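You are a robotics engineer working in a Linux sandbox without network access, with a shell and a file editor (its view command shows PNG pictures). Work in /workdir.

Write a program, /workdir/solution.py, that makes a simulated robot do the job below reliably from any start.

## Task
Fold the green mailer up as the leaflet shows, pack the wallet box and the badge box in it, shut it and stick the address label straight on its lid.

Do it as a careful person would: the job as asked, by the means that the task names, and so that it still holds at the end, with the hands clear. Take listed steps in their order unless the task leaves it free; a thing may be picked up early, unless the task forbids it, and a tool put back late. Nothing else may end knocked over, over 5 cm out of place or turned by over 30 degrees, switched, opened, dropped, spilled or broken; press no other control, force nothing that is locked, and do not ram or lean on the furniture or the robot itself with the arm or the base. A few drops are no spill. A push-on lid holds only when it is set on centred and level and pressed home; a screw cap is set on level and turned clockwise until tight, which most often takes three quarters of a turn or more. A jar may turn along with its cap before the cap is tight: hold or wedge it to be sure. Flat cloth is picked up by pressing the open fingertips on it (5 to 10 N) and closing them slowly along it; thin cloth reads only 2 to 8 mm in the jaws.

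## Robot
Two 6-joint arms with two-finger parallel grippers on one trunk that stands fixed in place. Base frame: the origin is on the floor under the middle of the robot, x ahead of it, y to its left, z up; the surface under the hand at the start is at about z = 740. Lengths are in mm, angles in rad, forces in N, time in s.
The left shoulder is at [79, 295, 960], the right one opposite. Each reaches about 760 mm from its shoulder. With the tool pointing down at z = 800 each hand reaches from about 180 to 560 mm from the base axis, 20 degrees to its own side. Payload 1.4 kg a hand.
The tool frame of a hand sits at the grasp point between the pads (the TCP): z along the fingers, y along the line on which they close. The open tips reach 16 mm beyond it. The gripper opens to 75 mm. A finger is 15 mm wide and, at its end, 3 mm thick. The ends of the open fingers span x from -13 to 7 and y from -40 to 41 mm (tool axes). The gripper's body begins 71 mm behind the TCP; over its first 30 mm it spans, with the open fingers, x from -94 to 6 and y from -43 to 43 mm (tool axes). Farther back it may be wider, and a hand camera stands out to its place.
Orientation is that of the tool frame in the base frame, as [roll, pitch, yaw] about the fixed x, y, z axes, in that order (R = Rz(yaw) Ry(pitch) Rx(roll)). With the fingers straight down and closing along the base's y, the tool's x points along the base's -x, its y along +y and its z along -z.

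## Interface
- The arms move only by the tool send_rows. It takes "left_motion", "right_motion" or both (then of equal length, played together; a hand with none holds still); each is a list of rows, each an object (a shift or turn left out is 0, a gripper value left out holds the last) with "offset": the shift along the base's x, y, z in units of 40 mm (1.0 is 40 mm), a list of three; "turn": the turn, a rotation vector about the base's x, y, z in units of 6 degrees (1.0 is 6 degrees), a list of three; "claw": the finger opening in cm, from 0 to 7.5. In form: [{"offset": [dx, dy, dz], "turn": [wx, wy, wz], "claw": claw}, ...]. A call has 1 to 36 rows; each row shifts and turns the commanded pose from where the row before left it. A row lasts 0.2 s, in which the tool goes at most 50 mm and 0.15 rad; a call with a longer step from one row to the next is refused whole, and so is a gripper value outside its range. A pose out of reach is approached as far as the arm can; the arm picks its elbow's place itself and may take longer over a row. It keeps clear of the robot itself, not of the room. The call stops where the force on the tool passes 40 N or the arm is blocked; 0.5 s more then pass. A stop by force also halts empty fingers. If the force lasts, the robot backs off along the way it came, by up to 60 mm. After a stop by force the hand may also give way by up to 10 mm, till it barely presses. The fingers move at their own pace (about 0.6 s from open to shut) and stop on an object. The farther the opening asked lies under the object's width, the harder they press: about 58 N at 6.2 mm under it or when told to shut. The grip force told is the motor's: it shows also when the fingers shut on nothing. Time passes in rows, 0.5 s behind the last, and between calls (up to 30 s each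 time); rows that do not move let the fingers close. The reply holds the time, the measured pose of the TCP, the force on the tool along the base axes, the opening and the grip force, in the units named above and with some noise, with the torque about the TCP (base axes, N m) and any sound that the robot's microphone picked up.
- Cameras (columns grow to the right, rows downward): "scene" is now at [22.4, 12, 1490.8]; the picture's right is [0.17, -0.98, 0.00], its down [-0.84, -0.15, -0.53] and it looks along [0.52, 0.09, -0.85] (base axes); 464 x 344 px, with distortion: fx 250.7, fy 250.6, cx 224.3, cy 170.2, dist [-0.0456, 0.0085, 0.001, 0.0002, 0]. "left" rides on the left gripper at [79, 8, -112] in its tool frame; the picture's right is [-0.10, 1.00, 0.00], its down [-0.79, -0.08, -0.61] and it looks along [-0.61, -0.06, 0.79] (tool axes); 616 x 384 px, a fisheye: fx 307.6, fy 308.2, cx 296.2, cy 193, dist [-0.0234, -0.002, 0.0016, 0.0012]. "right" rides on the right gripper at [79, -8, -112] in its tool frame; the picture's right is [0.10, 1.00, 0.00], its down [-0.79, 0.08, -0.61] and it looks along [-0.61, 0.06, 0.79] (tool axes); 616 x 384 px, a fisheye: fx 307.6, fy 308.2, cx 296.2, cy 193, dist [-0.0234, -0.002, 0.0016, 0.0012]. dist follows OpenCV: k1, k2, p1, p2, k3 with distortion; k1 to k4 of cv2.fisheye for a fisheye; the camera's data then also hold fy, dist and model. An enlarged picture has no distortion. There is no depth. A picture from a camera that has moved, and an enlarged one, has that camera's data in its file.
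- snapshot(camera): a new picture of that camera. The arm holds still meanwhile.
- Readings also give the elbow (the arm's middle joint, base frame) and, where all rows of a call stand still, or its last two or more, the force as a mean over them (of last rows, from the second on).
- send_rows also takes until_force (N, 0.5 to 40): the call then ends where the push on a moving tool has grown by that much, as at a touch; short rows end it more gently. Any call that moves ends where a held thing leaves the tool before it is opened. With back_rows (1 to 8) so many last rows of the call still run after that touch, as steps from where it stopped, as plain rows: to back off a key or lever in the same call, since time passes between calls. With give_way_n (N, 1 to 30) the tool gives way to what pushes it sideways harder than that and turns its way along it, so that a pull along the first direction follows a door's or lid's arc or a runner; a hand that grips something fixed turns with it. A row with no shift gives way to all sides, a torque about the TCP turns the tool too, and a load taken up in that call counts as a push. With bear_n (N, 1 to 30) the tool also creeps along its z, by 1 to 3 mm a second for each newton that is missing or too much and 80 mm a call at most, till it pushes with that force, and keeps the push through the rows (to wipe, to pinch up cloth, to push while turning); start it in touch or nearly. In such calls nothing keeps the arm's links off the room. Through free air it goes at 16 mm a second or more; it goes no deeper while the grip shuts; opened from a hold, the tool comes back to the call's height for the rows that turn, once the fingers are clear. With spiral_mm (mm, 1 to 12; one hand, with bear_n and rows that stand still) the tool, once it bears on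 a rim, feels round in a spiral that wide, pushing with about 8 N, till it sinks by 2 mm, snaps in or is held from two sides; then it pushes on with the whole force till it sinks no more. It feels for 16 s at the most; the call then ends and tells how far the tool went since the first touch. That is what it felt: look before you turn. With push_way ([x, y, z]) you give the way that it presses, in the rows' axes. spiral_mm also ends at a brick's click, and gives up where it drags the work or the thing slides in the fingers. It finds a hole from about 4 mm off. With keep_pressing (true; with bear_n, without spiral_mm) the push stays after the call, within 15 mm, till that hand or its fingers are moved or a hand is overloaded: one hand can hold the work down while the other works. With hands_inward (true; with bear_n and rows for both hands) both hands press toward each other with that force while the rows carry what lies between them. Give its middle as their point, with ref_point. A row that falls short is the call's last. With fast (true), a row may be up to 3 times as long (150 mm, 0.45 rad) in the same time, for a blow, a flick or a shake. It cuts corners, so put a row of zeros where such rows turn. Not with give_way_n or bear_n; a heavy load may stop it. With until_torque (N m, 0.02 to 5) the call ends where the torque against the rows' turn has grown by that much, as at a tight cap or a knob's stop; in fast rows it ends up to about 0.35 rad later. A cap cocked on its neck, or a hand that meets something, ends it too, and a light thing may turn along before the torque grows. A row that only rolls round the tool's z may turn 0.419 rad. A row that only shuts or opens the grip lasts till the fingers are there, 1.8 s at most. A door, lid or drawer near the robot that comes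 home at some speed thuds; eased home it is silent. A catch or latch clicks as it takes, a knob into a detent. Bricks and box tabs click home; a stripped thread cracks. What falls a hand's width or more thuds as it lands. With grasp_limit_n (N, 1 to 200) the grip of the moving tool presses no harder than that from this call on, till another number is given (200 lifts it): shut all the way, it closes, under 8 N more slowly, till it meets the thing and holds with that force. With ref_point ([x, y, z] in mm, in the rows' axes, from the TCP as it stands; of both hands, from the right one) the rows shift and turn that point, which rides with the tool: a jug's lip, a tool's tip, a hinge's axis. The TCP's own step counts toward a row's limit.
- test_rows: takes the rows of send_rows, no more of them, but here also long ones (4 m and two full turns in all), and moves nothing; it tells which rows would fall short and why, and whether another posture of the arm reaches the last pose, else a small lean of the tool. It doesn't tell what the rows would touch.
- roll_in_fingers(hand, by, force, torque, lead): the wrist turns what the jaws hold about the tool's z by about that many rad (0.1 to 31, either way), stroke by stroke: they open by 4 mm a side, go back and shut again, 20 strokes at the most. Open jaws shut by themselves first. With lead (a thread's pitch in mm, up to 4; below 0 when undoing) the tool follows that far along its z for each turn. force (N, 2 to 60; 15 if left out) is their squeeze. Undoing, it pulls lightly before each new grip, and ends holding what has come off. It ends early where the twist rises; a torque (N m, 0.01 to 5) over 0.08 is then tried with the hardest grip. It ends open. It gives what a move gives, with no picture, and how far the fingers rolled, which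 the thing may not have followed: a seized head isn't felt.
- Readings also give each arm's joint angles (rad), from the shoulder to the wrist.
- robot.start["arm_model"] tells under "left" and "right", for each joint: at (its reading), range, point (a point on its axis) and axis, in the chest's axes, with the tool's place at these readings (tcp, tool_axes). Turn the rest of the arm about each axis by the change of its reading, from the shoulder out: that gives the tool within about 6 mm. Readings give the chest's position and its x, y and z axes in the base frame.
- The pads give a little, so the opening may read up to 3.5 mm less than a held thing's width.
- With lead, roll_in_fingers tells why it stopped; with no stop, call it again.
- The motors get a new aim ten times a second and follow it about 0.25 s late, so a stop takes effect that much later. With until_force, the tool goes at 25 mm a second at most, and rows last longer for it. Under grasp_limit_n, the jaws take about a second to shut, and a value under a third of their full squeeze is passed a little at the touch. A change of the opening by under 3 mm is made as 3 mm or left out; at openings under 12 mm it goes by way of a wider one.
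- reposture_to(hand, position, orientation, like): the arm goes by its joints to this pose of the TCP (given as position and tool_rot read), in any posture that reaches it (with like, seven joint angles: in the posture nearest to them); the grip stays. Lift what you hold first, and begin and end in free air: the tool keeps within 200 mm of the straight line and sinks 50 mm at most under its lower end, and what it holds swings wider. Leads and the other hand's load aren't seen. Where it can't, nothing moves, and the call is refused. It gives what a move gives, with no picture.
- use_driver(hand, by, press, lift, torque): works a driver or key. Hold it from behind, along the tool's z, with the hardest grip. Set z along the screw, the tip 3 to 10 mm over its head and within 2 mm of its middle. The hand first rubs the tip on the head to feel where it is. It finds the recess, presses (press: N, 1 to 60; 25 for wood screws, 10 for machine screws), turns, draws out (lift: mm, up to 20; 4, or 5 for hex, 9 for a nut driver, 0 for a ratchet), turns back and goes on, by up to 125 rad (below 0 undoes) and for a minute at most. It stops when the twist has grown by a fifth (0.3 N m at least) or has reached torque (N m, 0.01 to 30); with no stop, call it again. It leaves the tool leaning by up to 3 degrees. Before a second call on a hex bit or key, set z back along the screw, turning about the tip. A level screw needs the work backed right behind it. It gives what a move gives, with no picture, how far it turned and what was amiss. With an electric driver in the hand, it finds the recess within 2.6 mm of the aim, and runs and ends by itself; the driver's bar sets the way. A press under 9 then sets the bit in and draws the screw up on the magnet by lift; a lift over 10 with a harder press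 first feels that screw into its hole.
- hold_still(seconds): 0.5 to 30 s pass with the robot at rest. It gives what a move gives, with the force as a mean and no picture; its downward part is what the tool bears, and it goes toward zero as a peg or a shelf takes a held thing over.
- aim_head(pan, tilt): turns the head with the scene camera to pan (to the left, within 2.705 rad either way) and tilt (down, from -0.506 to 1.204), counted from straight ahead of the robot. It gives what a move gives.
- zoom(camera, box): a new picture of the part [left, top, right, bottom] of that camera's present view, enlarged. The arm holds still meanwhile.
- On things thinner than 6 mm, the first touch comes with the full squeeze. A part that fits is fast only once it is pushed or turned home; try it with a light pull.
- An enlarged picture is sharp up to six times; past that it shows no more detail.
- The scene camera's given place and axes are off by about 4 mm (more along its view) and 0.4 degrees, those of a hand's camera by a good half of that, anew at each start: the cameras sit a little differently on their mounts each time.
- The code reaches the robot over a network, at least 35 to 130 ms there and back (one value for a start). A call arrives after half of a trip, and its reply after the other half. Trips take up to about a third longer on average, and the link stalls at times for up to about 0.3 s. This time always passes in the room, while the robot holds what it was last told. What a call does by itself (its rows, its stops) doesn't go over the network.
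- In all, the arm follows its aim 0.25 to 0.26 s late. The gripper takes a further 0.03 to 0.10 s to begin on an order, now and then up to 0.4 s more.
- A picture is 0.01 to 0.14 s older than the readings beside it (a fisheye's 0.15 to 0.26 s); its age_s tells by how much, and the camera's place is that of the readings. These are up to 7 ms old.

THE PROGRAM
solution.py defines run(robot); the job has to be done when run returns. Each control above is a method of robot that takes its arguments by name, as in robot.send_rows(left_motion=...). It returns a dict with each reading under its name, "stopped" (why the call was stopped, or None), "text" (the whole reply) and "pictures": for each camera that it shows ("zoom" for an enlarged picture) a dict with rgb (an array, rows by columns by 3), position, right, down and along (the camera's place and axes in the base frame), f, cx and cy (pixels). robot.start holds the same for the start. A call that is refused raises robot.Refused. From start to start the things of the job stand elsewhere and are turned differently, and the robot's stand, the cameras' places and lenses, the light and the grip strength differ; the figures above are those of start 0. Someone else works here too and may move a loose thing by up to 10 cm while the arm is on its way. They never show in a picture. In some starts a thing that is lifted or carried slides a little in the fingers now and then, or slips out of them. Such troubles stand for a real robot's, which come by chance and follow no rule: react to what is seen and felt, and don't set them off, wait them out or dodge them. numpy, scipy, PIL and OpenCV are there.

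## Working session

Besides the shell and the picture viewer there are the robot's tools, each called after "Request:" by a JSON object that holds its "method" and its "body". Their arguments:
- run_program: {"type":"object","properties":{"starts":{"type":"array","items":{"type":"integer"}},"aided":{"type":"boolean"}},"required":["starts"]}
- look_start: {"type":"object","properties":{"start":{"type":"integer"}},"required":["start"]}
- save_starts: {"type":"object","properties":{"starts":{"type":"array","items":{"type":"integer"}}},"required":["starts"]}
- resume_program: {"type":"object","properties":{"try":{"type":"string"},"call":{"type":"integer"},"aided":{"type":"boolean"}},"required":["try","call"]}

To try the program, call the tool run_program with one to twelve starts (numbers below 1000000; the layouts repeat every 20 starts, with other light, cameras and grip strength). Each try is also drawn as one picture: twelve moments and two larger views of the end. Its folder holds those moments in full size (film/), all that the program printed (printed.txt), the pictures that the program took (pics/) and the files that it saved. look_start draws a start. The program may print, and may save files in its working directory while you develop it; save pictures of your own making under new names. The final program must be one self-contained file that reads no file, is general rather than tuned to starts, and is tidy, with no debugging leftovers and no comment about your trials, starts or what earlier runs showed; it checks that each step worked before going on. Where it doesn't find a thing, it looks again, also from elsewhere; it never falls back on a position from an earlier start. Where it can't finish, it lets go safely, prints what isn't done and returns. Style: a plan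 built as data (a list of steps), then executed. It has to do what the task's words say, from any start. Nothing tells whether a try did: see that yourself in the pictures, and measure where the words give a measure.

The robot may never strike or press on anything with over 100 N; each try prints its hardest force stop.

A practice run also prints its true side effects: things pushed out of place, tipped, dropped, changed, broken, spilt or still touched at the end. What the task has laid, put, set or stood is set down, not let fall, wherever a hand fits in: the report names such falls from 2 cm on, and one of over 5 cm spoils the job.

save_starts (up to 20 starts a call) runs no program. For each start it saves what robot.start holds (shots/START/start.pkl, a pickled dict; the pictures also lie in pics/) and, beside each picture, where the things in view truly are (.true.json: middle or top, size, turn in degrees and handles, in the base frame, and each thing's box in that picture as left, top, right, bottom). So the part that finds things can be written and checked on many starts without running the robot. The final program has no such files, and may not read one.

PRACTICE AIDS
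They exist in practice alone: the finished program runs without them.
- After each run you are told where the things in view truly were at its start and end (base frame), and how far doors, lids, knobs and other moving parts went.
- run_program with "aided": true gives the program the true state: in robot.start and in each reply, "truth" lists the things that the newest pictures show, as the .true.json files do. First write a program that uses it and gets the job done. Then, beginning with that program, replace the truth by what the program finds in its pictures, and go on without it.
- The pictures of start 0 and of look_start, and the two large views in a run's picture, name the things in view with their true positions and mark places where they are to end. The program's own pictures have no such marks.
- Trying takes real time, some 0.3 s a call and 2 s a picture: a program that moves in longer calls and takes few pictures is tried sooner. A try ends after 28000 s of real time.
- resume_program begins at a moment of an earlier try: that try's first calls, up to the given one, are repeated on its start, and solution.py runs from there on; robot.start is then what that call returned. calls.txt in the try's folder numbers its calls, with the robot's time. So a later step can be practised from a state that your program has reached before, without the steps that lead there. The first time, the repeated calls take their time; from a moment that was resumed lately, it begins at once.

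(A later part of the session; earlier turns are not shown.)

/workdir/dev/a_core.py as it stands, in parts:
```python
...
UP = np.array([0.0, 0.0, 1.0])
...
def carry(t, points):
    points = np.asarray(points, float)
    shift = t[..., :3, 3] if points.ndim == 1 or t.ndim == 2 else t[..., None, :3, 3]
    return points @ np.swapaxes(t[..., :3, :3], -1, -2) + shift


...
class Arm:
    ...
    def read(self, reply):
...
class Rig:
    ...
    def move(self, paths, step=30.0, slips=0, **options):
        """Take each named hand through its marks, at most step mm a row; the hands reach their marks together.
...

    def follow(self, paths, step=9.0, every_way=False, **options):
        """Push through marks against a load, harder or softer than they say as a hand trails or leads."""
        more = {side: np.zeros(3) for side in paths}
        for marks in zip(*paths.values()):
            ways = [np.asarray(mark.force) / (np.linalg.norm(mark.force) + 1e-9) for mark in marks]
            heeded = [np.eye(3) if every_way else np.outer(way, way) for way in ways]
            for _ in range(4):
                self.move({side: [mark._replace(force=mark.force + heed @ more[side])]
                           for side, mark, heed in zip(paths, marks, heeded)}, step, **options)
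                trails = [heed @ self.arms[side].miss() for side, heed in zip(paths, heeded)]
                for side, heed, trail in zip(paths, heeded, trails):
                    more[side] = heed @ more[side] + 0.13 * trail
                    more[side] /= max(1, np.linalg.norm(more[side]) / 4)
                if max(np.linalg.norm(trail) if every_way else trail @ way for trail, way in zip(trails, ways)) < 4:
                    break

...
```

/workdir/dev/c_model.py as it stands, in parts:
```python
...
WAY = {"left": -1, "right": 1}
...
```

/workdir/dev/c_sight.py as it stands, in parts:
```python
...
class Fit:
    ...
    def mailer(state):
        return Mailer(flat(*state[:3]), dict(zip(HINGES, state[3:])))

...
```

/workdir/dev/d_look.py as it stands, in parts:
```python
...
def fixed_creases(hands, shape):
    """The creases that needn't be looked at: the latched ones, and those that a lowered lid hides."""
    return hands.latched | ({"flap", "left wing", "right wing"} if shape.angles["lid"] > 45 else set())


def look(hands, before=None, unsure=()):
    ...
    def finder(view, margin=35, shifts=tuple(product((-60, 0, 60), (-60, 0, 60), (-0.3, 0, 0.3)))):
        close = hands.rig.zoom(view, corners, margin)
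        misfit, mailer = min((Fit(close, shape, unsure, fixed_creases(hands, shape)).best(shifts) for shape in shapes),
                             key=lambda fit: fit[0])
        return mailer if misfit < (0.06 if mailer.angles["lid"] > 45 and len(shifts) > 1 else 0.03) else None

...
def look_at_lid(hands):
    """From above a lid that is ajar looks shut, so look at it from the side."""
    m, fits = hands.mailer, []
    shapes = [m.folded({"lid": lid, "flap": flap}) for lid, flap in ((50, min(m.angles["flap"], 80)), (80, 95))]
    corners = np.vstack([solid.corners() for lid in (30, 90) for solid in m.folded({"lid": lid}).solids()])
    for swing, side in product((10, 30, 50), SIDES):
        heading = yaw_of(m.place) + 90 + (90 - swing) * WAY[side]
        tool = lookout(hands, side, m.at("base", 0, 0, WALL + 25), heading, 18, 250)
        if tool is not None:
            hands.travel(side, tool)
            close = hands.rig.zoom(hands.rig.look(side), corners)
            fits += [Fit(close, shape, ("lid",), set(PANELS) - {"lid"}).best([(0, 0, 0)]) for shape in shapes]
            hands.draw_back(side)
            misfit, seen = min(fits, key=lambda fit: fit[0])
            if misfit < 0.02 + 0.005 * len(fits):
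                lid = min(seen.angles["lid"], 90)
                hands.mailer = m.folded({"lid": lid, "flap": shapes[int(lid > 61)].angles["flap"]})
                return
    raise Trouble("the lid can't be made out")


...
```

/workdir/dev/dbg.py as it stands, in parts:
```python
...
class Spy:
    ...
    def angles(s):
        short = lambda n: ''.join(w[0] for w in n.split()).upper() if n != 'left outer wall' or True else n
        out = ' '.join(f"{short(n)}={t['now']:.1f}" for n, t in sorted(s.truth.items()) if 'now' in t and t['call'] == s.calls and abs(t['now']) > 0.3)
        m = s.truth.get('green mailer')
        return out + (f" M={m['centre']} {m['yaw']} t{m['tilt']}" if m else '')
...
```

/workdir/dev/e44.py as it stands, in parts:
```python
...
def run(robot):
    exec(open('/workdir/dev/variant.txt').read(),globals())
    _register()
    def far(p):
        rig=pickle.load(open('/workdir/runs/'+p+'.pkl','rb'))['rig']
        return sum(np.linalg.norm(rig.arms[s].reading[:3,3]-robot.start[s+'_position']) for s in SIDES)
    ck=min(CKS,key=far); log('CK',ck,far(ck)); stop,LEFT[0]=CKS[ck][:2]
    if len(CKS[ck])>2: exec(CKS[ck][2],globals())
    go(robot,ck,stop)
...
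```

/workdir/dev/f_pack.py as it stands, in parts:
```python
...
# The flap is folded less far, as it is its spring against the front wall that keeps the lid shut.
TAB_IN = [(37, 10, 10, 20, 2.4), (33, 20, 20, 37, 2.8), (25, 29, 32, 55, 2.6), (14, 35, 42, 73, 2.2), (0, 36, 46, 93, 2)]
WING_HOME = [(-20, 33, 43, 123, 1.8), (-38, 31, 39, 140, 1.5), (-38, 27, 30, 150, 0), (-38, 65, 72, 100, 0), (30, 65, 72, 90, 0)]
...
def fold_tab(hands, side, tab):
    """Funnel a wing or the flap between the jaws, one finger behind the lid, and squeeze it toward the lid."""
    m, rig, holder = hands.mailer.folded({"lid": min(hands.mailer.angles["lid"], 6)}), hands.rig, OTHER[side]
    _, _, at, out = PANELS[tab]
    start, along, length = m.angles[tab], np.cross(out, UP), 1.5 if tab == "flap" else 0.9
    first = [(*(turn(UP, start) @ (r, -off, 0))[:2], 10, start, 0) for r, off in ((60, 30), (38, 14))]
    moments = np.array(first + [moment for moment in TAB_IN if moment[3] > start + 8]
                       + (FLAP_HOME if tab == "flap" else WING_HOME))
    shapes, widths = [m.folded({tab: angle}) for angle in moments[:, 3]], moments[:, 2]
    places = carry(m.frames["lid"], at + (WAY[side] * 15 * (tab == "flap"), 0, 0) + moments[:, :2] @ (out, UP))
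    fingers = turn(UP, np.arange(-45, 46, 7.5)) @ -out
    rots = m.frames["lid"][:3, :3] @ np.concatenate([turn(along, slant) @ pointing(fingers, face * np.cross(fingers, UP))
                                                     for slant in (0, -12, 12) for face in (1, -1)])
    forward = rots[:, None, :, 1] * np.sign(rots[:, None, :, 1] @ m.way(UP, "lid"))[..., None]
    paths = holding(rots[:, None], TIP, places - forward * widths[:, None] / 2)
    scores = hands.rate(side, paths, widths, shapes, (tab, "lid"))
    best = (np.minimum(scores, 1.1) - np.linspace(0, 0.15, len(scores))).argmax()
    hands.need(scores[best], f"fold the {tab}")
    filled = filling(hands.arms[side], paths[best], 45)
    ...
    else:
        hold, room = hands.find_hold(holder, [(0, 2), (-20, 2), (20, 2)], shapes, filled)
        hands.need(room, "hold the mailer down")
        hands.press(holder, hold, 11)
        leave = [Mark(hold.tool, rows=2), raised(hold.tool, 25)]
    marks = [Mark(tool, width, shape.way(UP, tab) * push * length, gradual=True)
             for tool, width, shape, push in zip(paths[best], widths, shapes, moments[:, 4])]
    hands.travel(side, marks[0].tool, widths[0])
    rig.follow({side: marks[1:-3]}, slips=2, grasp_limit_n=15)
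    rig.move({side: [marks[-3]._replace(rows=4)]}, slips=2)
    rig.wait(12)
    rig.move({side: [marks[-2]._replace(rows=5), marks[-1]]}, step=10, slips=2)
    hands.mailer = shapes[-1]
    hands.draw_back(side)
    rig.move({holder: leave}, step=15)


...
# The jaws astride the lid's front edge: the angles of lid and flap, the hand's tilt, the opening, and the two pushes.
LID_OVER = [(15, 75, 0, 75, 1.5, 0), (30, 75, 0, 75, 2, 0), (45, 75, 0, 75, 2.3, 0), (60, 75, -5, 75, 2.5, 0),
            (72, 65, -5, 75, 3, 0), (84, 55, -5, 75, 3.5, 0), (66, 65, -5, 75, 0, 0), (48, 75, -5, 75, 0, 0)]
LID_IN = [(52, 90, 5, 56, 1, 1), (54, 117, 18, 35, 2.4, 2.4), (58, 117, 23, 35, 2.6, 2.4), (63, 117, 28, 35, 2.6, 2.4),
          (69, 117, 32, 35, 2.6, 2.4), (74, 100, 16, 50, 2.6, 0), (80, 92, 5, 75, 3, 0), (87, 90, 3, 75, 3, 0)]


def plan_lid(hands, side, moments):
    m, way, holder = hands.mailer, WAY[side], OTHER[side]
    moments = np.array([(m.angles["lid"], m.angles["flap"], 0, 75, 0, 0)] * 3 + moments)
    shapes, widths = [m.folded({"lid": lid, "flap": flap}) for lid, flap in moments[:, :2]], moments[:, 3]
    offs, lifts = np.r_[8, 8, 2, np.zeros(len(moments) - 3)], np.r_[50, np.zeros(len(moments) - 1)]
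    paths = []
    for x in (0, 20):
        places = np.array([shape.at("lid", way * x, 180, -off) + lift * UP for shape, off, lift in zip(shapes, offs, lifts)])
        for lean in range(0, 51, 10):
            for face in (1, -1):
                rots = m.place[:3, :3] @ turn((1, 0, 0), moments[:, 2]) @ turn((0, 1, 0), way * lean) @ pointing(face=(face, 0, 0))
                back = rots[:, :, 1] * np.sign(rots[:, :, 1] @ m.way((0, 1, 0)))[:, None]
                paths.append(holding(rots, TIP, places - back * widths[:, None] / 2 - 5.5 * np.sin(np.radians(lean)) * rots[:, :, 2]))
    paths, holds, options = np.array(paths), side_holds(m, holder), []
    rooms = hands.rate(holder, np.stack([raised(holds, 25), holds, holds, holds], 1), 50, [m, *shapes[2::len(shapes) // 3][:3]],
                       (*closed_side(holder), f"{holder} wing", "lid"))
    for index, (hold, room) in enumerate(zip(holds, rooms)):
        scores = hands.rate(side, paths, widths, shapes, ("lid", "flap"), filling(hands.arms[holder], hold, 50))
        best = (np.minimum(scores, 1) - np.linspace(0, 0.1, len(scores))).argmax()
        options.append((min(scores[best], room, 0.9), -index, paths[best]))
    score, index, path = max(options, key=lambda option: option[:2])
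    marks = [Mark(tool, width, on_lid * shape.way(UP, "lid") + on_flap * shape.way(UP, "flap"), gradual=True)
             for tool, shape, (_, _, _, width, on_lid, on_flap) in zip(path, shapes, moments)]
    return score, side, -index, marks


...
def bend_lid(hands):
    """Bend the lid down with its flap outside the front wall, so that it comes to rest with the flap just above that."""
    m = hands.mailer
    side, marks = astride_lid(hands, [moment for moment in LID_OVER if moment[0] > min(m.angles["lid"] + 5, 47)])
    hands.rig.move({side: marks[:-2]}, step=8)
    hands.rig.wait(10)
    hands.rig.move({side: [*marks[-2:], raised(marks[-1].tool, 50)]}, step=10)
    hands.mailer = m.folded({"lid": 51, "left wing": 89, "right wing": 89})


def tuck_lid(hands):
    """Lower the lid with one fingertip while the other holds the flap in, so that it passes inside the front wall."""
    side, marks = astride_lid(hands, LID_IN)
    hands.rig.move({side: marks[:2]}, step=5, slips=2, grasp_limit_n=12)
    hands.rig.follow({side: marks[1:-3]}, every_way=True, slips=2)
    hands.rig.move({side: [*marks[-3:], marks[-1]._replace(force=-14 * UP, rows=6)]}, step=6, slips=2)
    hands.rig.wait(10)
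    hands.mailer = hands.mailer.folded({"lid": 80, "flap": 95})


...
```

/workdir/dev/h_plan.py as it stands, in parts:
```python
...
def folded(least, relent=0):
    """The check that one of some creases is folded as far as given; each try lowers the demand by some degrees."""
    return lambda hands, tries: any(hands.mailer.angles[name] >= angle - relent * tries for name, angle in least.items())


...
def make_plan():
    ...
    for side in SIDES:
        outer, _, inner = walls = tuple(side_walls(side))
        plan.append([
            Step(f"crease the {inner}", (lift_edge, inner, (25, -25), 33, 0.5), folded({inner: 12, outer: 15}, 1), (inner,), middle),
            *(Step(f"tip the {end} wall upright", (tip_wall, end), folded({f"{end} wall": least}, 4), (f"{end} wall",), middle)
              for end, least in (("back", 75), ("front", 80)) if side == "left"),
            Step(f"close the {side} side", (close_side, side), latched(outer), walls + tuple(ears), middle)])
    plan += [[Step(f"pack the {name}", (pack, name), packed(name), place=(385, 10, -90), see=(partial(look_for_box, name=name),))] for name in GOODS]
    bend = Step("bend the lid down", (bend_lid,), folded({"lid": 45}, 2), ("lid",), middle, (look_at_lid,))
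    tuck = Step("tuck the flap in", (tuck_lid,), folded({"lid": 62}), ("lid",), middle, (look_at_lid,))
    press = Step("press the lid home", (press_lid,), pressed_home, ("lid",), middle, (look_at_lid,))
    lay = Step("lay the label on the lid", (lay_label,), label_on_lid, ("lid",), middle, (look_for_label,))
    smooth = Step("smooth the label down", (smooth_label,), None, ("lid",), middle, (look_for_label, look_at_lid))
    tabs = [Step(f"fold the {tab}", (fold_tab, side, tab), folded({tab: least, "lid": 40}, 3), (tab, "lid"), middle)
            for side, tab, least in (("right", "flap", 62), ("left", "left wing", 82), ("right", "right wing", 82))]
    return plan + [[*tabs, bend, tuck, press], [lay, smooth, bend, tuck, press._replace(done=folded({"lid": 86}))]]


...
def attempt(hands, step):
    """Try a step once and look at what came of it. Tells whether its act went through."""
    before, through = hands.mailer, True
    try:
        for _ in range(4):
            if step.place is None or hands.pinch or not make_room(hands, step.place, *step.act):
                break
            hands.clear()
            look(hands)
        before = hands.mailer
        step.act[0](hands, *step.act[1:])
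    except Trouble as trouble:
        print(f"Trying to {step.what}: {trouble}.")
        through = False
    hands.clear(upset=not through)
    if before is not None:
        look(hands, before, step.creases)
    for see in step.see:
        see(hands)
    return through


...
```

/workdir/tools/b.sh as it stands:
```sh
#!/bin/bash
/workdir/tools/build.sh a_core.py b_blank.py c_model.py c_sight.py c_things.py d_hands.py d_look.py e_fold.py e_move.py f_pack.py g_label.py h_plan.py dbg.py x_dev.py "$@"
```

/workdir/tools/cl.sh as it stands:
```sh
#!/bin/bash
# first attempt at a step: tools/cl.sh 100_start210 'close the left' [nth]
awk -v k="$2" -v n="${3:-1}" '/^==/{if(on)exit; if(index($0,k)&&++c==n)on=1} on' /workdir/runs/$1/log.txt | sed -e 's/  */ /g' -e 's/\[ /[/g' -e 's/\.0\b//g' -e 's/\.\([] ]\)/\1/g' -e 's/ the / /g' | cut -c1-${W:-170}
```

```bash
cd /workdir; W=120 tools/cl.sh 107_start218 'tuck the flap' 1 | tail -32;  W=120 tools/cl.sh 106_start215 'tuck the flap' 1 | tail -26
```

```text
509 mv l -85,-1,61 m2,1,0 f1,0,-16 w50 BW=90 LOW=90
510 mv r 3,-34,162 m1,-3,-2 f-1,0,0 w74 LBE=90 LFE=90
511 mv r 4,-39,161 m-1,2,0 f-1,0,-1 w74 
512 mv r 0,-36,111 m4,-4,-6 f-1,0,-1 w74 RWT=94
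513 mv r 4,-28,96 m-1,8,5 f0,1,-1 w36 FW=91 L=60 TF=99
 ! 514 ['stopped in row 1 (right hand): held thing left tool; commanded pose is now measured one']
515 mv l -84,0,61 m1,0,0 f1,0,-15 w50 FW=90 L=62 LBE=89 LFE=89 LOW=89 M=[397,105,741]-82 TF=93
515 mv r 4,-27,96 m-1,8,5 f1,1,0 w34 
515 mv r 4,-27,96 m-1,8,5 f1,1,0 w34 
516 mv r 5,-25,96 m-2,6,5 f0,2,0 w34 M=[397,105,741]-81 TF=97
517 mv r 5,-24,96 m-2,5,5 f-1,3,0 w34 
518 mv r 5,-23,96 m-2,4,5 f-1,4,0 w34 TF=96
519 mv r 4,-22,99 m-1,1,-3 f-4,6,-2 w34 L=63 M=[397,105,742]-81
520 mv r -1,-24,98 m4,-1,-9 f-3,6,-2 w34 FW=91
521 mv r -2,-24,99 m5,-1,-10 f-3,6,-4 w34 L=64 M=[398,105,741]-81 TF=95
522 mv r -2,-24,98 m5,0,-9 f-2,6,-5 w34 
523 mv r -1,-26,93 m4,2,-4 f-1,6,-4 w34 L=67 TF=93
524 mv r 1,-32,83 m3,5,-1 f-3,8,-7 w34 L=73 TF=88
525 mv r 1,-32,82 m2,5,-1 f-2,8,-7 w34 TF=87
526 mv r 1,-32,83 m3,4,-1 f-2,8,-7 w34 
527 mv r 1,-32,82 m2,4,-1 f-2,8,-6 w34 
528 mv r 9,-45,63 m-6,-9,5 f0,-2,-11 w75 L=85 RFE=89 TF=54
530 mv r 38,-41,95 m5,-7,-3 f1,-1,2 w75 L=60 RWT=94 TF=59
531 mv r 533,-206,220 m0,-1,0 f0,0,1 w1 BW=90 FW=90 L=53 LOW=90
532 mv l -100,-1,102 m5,1,3 f-1,0,1 w50 LOW=89
533 mv l -374,-78,218 m6,1,2 f0,0,6 w0 
SEEN L=80(53) F=95(60) [398 103] -81 [398, 105, 741] -81 fit 25,26
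537 mv l -87,-24,137 m-1,1,-1 f0,0,0 w0 BW=90 RLW=90
540 mv l -370,-79,220 m2,0,0 f0,0,0 w0 
541 mv r 85,-18,139 m3,-6,-4 f-1,0,-1 w1 BW=90 RBE=89 RFE=89 RIW=84 RLW=90 ROW=89 RWT=94
544 mv r 531,-213,219 m1,-1,1 f0,0,1 w1 LBE=89 LFE=89 LIW=85 LOW=89 LWT=93
LID L=45(53) F=80(60) [398 103] -81 [398, 105, 741] -81 fit 43,43,18,21
507 mv l -2,-35,110 m-1,-3,-1 f0,0,0 w75 LWT=93
508 mv l -8,-22,95 m5,3,6 f0,1,0 w34 L=57 TF=115
509 mv l -8,-21,95 m5,2,6 f0,1,0 w34 
510 mv l -9,-21,94 m6,2,7 f1,1,-1 w34 
511 mv l -8,-21,95 m5,1,6 f2,1,-1 w34 
512 mv l -4,-19,99 m0,0,2 f2,1,0 w34 L=54
513 mv l 6,-17,107 m-9,-4,-12 f2,2,-1 w34 L=49 TF=114
514 mv l 5,-19,104 m-9,-3,-9 f-1,1,0 w34 L=52 TF=113
515 mv l 2,-21,99 m-5,0,-4 f-2,0,0 w34 L=55 TF=112
516 mv l -1,-24,95 m-2,2,1 f-4,0,0 w34 L=59 TF=110
517 mv l -5,-28,85 m2,4,4 f-2,1,-1 w34 L=66 TF=109
518 mv l -6,-28,84 m3,3,5 f-1,2,0 w34 L=67
519 mv l -6,-27,84 m3,3,5 f-1,2,0 w34 TF=110
520 mv l -6,-27,84 m3,2,5 f0,2,0 w34 
521 mv l -5,-23,82 m1,-4,0 f0,2,1 w34 M=[368,34,741]-74 TF=120
522 mv l -5,-23,81 m2,-4,0 f0,1,0 w34 
523 mv l -4,-24,81 m1,-4,0 f1,1,0 w34 TF=119
524 mv l -11,-54,57 m8,0,11 f-4,-2,-5 w75 L=91 LFE=89 RLW=89 TF=88
526 mv l -43,-53,89 m-2,-3,-2 f-2,0,3 w75 LLW=89 ROW=90
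527 mv l -431,21,221 m-1,4,-1 f0,0,0 w18 BW=91 TF=88
528 mv r 96,-3,98 m1,0,2 f1,0,1 w50 LWT=93 RLW=88 ROW=89
529 mv r 442,-230,220 m-1,-1,0 f0,0,0 w0 LBE=89 LFE=89 LIW=85 LLW=89 LOW=89
SEEN L=57? [363 34] -74 [368, 34, 741] -74 fit 23,22
531 mv l -118,-48,138 m-3,4,-3 f1,0,-1 w0 BW=91 FW=89 L=91 RWT=94 TF=88
534 mv l -431,20,219 m-2,1,1 f0,0,1 w0 
LID L=90 F=95(88) [363 34] -74 [368, 34, 741] -74 fit 19,20
```

```bash
cd /workdir; python3 - <<'E'
def sub(f,*pairs):
    s=open('/workdir/dev/'+f).read()
    for a,b in pairs:
        assert s.count(a)==1,(f,a,s.count(a)); s=s.replace(a,b)
    open('/workdir/dev/'+f,'w').write(s)
sub('a_core.py',('def follow(self, paths, step=9.0, every_way=False, **options):','def follow(self, paths, step=9.0, every_way=False, most=4, **options):'),
 ('"""Push through marks against a load, harder or softer than they say as a hand trails or leads."""','"""Push through marks against a load, up to most N harder or softer than they say as a hand trails or leads."""'),
 ('            for _ in range(4):\n                self.move({side: [mark._replace(force','            for _ in range(most):\n                self.move({side: [mark._replace(force'),
 ('np.linalg.norm(more[side]) / 4)','np.linalg.norm(more[side]) / most)'))
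sub('f_pack.py',
 ('''    places = carry(m.frames["lid"], at + (WAY[side] * 15 * (tab == "flap"), 0, 0) + moments[:, :2] @ (out, UP))
''','''    # A wing is pushed near the lid's own crease, and a little farther than its own way, as the lid gives.
    shift = (WAY[side] * 15, 0, 0) if tab == "flap" else (0, -8, 0) + np.outer(4 * (moments[:, 3] < 80), UP)
    places = carry(m.frames["lid"], at + shift + moments[:, :2] @ (out, UP))
'''),
 ('rig.follow({side: marks[1:-3]}, slips=2, grasp_limit_n=15)','rig.follow({side: marks[1:-3]}, most=7 if tab == "flap" else 4, slips=2, grasp_limit_n=15)'),
 ('TAB_IN = [(37, 10, 10, 20, 2.4), (33, 20, 20, 37, 2.8), (25, 29, 32, 55, 2.6),','TAB_IN = [(38, 10, 10, 20, 2.6), (35, 20, 14, 37, 3), (27, 29, 28, 55, 2.8),'),
 ('''LID_OVER = [(15, 75, 0, 75, 1.5, 0), (30, 75, 0, 75, 2, 0), (45, 75, 0, 75, 2.3, 0), (60, 75, -5, 75, 2.5, 0),
            (72, 65, -5, 75, 3, 0), (84, 55, -5, 75, 3.5, 0), (66, 65, -5, 75, 0, 0), (48, 75, -5, 75, 0, 0)]
LID_IN = [(52, 90, 5, 56, 1, 1), (54, 117, 18, 35, 2.4, 2.4), (58, 117, 23, 35, 2.6, 2.4), (63, 117, 28, 35, 2.6, 2.4),
          (69, 117, 32, 35, 2.6, 2.4), (74, 100, 16, 50, 2.6, 0), (80, 92, 5, 75, 3, 0), (87, 90, 3, 75, 3, 0)]''',
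'''LID_OVER = [(15, 75, 0, 75, 1.5, 0), (30, 75, 0, 75, 2, 0), (45, 75, 0, 75, 2.3, 0), (60, 75, -5, 75, 2.5, 0),
            (70, 75, -5, 75, 3, 0), (79, 70, -5, 75, 3, 0), (62, 75, -5, 75, 0, 0), (44, 75, -5, 75, 0, 0)]
LID_IN = [(44, 75, 7, 75, 0, 0), (44, 90, 8, 56, 0, 1), (45, 117, 11, 35, 1.5, 2.4), (52, 117, 17, 35, 2.4, 2.4),
          (58, 117, 23, 35, 2.6, 2.4), (63, 117, 28, 35, 2.6, 2.4), (69, 117, 32, 35, 2.6, 2.4),
          (74, 100, 16, 50, 2.6, 0), (80, 92, 5, 75, 3, 0), (87, 90, 3, 75, 3, 0)]'''),
 ('moments = np.array([(m.angles["lid"], m.angles["flap"], 0, 75, 0, 0)] * 3 + moments)','moments = np.array([(min(m.angles["lid"], 50), m.angles["flap"], 0, 75, 0, 0)] * 3 + moments)'),
 ('if moment[0] > min(m.angles["lid"] + 5, 47)])','if moment[0] > min(m.angles["lid"] + 5, 43)])'),
 ('hands.mailer = m.folded({"lid": 51, "left wing"','hands.mailer = m.folded({"lid": 48, "left wing"'),
 ('''    hands.rig.move({side: marks[:2]}, step=5, slips=2, grasp_limit_n=12)
    hands.rig.follow({side: marks[1:-3]}''','''    hands.rig.move({side: marks[:3]}, step=5, slips=2, grasp_limit_n=12)
    hands.rig.follow({side: marks[3:-3]}'''))
sub('h_plan.py',('folded({"lid": 45}, 2)','folded({"lid": 38}, 2)'),('"lid": 40}, 3)','"lid": 35}, 0)' ) if False else ('folded({tab: least, "lid": 40}, 3)','folded({tab: least, "lid": 38}, 2)'))
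sub('d_look.py',('if shape.angles["lid"] > 45 else set())','if shape.angles["lid"] > 35 else set())'),('0.06 if mailer.angles["lid"] > 45 and','0.06 if mailer.angles["lid"] > 35 and'),
 ('((50, min(m.angles["flap"], 80)), (80, 95))','((48, min(m.angles["flap"], 75)), (80, 95))'))
E
cat dev/g_label.py; sed -n 1,95p dev/e_move.py
```

```text
# ---------------------------------------------------------------- the label

class Pinch:
    """The jaws on the label's free end, in its frame, with the fingers turned from its length by a slant."""

    def __init__(self, slant, face):
        self.slant, self.along = slant, turn(UP, slant) @ (0, 1, 0)
        self.point = np.array([14 * np.sin(np.radians(slant)), -28.5, 0])
        self.grip = hand(self.point, self.along, face * np.cross(self.along, UP))

    def tool(self, pitch, height=0.0, back=0.0, width=0.0):
        """The pose with the fingers pitched down and the lower fingertip at a height over the pinch."""
        tipped = about(self.point, np.cross(UP, self.along), pitch)
        return pose(height * UP - back * self.along + width / 2 * tipped[:3, 2]) @ tipped @ self.grip

    def picking(self, pitch):
        under = 14 * np.tan(np.radians(pitch)) + 6
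        width = max((under + 10) / np.cos(np.radians(pitch)), 26)
        steps = [(-under, 40, width), (-under, 0, width), (-2, 0, width), (0, 0, 0), (15, -4, 0), (35, -9, 0), (70, -19, 0)]
        return np.array([self.tool(pitch, *step) for step in steps]), [step[2] for step in steps]

    def laying(self, pitch):
        hover = 82 * np.sin(np.radians(pitch)) + 10
        return np.array([self.tool(pitch, *step) for step in ((hover + 25, 0), (hover, 0), (5, 0), (9, 0), (9, 24), (35, 28))])


def best_pitch(hands, frame, paths, widths, touched=()):
    """The merit and the ease of the best of some paths of the right hand, which get steeper, and its index."""
    scores = hands.rate("right", frame @ np.array(paths), widths, touched=touched)
    merits = np.minimum(scores, 0.8) - 0.06 * np.arange(len(paths))
    return merits.max(), scores[merits.argmax()], merits.argmax()


def plan_label(hands):
    """The best pinch for both taking the label and laying it, with the ease and the hand's pitch for each."""
    options, picks, lays = [], (20, 30, 40, 50), (20, 28, 36)
    for pinch in [hands.pinch] if hands.pinch else [Pinch(slant, face) for slant in range(-75, 76, 15) for face in (1, -1)]:
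        paths, widths = zip(*map(pinch.picking, picks))
        picking = best_pitch(hands, hands.label, paths, np.max(widths, 0), ("feeder", "label"))
        if picking[1] > -0.3:
            laying = best_pitch(hands, hands.mailer.place @ ON_LID, list(map(pinch.laying, lays)), 0, ("lid", "flap", "front wall"))
            options.append((min(picking[0], laying[0]) + 0.3 * (picking[0] + laying[0]) - abs(pinch.slant) / 400,
                            min(picking[1], laying[1]), pinch, picks[picking[2]], lays[laying[2]]))
    return max(options, key=lambda option: option[0], default=(0, -1, None, 0, 0))[1:]


def take_label(hands, pinch, pitch):
    """Pinch the label's free end and peel it off the feeder."""
    rig, (path, widths) = hands.rig, pinch.picking(pitch)
    hands.travel("right", hands.label @ path[0], widths[0])
    place = close_look(hands, rig.scene, block("label", hands.label, LABEL), "white")
    if place is None or np.linalg.norm(gap(place, hands.label)) > 8:
        raise Trouble("the label isn't where it was")
    behind, under, touch, shut, *peel = hands.label @ path
    rig.settle("right", 2, 2)
    rig.move({"right": [under, touch, Mark(shut, 0, rows=8, gradual=True), Mark(shut, rows=3)]}, step=6, grasp_limit_n=25)
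    hands.pinch = pinch
    hands.things.pop("label", None)
    rig.move({"right": peel}, step=5)


def aim_label(hands, hover):
    """With the label held over the lid: see how it lies in the fingers, and give the motion that puts it right."""
    rig, fix = hands.rig, np.eye(4)
    corners = carry(inv(hands.pinch.grip), block("label", pose(), LABEL).corners()[:4])
    meant = carry(hover, corners)
    for _ in range(3):
        rig.move({"right": [fix @ hover]}, step=8)
        rig.settle("right")
        tool = hands.arms["right"].tool()
        close = without_arms(hands, rig.zoom(rig.scene, carry(tool, corners), 12))
        seen, share = match(close, Tints(close).votes("white"), corners, tool)
        if share < 0.2:
            hands.pinch = None
            raise Trouble("the label isn't between the fingers")
        found = carry(seen, corners)
        shift, skew = (meant - found).mean(0) * (1, 1, 0), np.degrees(np.cross(unit(found[1] - found[0]), unit(meant[1] - meant[0]))[2])
        fix = pose(shift) @ about(found.mean(0), UP, skew) @ fix
        if np.linalg.norm(shift) < 2 and abs(skew) < 1:
            break
    return fix


def lay_label(hands):
    """Lay the label on the lid, and let it go once the other hand holds it down."""
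    rig = hands.rig
    score, pinch, pick, lay = plan_label(hands)
    hands.need(score, "take the label to the lid")
    path = hands.mailer.place @ ON_LID @ pinch.laying(lay)
    hold, room = hands.find_hold("left", [(12, 17)], [], filling(hands.arms["right"], path[2:]) + (0, 0, 0, 6), 30)
    hands.need(room, "hold the label down")
    if hands.pinch is None:
        take_label(hands, pinch, pick)
    hands.travel("right", path[0])
    _, _, down, opened, away, off = aim_label(hands, path[1]) @ path
    hands.travel("left", raised(hold.tool, 55), hold.claw)
    rig.move({"right": [down], "left": [raised(hold.tool, 25)]}, step=4)
    hands.pinch = None
    try:
        hands.bear("left", hold.tool, 8)
    finally:
        rig.move({"right": [Mark(down, 8, rows=3), opened, away, off]}, step=4, slips=1)
    hands.draw_back("right")
    hands.let_go("left")


def smooth_label(hands):
    """Dab the label down all over, from its middle outward, while the other hand keeps the mailer still."""
    spots = sorted(((x, y) for x in range(-24, 25, 12) for y in np.linspace(-37, 37, 7)), key=np.linalg.norm)
    places = carry(hands.label, np.c_[spots, np.zeros(len(spots))])
    hold, room = hands.find_hold("left", [(-55, 0)], [], np.c_[places + 10 * UP, np.full(len(spots), 8)], 50)
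    rots = ROTATIONS[ROTATIONS[:, 2, 2] < -0.75]
    scores = hands.rate("right", np.stack([hand_on(rots, place) for place in places[-4:]], 1), 0,
                        other=filling(hands.arms["left"], hold.tool, 50))
    best = (np.minimum(scores, 0.8) - rots[:, 2, 2]).argmax()
    hands.need(min(room, scores[best]), "smooth the label")
    tools = [hand_on(rots[best], place) for place in places]
    hands.press("left", hold, 10)
    hands.travel("right", raised(tools[0], 20))
    hands.rig.move({"right": [mark for tool in tools for mark in (
        raised(tool, 9), raised(tool, 7), Mark(tool, force=-7 * UP, rows=2), Mark(tool, force=-7 * UP), Mark(raised(tool, 9), rows=2))]}, step=20)


# ---------------------------------------------------------------- sliding things about

UPRIGHT = ROTATIONS[ROTATIONS[:, 2, 2] < -0.6]


def between(start, goal, count):
    return np.array([nudged(start, gap(start, goal) * t) for t in np.linspace(0, 1, count)])


def pull(hands, paths, force):
    """Bear on something with the fingertips of one hand or both, and draw it along their paths."""
    for side, path in paths.items():
        hands.press(side, Mark(path[0], 0), force)
    marks = {side: [Mark(b, force=0.4 * force * unit(b[:3, 3] - a[:3, 3] + 1e-6) - force * UP) for a, b in zip(path, path[1:])]
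             for side, path in paths.items()}
    hands.rig.move(marks, step=8)
    hands.rig.follow({side: path[-1:] for side, path in marks.items()}, every_way=True)
    for side in paths:
        hands.let_go(side)


def tow(hands, shapes):
    """Slide the mailer by a latched wall, if a hand can pinch one all the way. Tells whether it did."""
    closed = [side for side in SIDES if f"{side} outer wall" in hands.latched]
    walls = [((WAY[side] * 78, y, 40), 90, closed_side(side)) for side in closed for y in (-5, -22)]
    walls += [((x, -50, 40), 0, ("front wall",)) for x in (-35, 35) if len(closed) == 2]
    rots = np.concatenate([turn((0, 1, 0), np.arange(-50, 51, 10)) @ pointing(face=(face, 0, 0)) for face in (1, -1)])
    options = []
    for side, (spot, yaw, touched) in product(SIDES, walls):
        paths = np.array([shape.place for shape in shapes]) @ holding(turn(UP, yaw) @ rots, TIP, spot)[:, None]
        paths = np.concatenate([raised(paths[:, :1], 40), paths, raised(paths[:, -1:], 40)], 1)
        scores = hands.rate(side, paths, 36, shapes[:1] + shapes + shapes[-1:], touched)
        merits = np.minimum(scores, 1) - 0.3 * rots[:, 2, 2] - 0.01 * len(options)
        options.append((merits.max(), scores[merits.argmax()], side, paths[merits.argmax()]))
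    _, score, side, (above, grasp, *path, off) = max(options, key=lambda option: option[0])
    if score < 0.4:
        return False
    hands.draw_back(OTHER[side])
    hands.travel(side, above, 36)
    hands.rig.move({side: [grasp, Mark(grasp, 0, rows=7), *path, Mark(path[-1], rows=2), Mark(path[-1], 36, rows=4), off]},
                   step=11, slips=1, grasp_limit_n=12)
    return True


def drag_holds(hands, side, shapes):
    """The paths of poses in which a hand can bear on its side of the mailer as that slides, and their merits."""
    wall = hands.mailer.angles[f"{side} outer wall"]
    if wall > 80 and hands.floor < WALL:
        paths = np.stack([on_wall_top(shape, side) for shape in shapes], 1)
        return paths, -np.linspace(0, 0.2, len(paths))
    paths = np.concatenate([np.stack([hand_on(UPRIGHT, shape.at("base", WAY[side] * x, y, hands.floor)) for shape in shapes], 1)
                            for x in ((60,) if wall > 10 else (115, 60)) for y in (-25, 25)])
    return paths, -np.linspace(0, 0.2, len(paths)) - paths[:, 0, 2, 2]


def drag(hands, goal):
    """Slide the mailer to a pose: by a wall, or else with a hand on each side of it."""
    shapes, paths = [hands.mailer.moved(place) for place in between(hands.mailer.place, goal, 4)], {}
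    if not (hands.latched and hands.floor < WALL and tow(hands, shapes)):
        for side in SIDES:
            options, merits = drag_holds(hands, side, shapes)
            touched = closed_side(side) if hands.mailer.angles[f"{side} outer wall"] > 80 else ()
            other = filling(hands.arms["left"], paths["left"]) if paths else None
            scores = hands.rate(side, options, 0, shapes, touched, other)
            best = (np.minimum(scores, 1) + merits).argmax()
            hands.need(scores[best], "slide the mailer")
            paths[side] = options[best]
        pull(hands, paths, 8)
    hands.mailer = shapes[-1]


def clearance(hands, spots):
    """For some spots (x, y, yaw): how far the mailer would lie from the things around it, and its base from the table's edge."""
    own = np.vstack([np.linspace(solid.corners(), np.roll(solid.corners(), 1, 0), 4)[1:].reshape(-1, 3)
                     for solid in hands.mailer.moved(np.eye(4)).solids()])
    own = np.unique(np.maximum(own, (-np.inf, -np.inf, 9)).round(), axis=0)
    places = flat(*np.moveaxis(spots, -1, 0))
    points, base = carry(places, own), carry(places, block("base", pose(), (166, 103, 0)).corners())
    gaps = [solid.distance(points).min(-1) for solid in [*hands.things.values(), ROBOT[0]]]
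    return np.min(gaps + [base[..., 0].min(-1) - hands.near], 0)


def first_leg(hands, start, goal, corners):
    """Where to slide the mailer first: to the goal, or to a corner by which it gets there without meeting anything."""
    corners = np.vstack([goal, corners[np.linalg.norm((corners - start) * (1, 1, 3), axis=1) > 35]])
    routes = np.concatenate([np.linspace(start, corners, 7, axis=1)[:, 1:], np.linspace(corners, goal, 7, axis=1)[:, 1:]], 1)
    legs = np.linalg.norm(np.diff(routes, axis=1, prepend=np.broadcast_to(start, (len(routes), 1, 3))) * (1, 1, 3), axis=-1)
    costs = (legs * (1 + 0.05 * (14 - clearance(hands, routes)).clip(0) ** 2)).sum(1)
    return corners[(costs + 40 * (np.arange(len(costs)) > 0)).argmin()]


def make_room(hands, best, act, *args):
    """Unless a step has room where the mailer lies, slide that toward a place near the step's best one where it has."""
```

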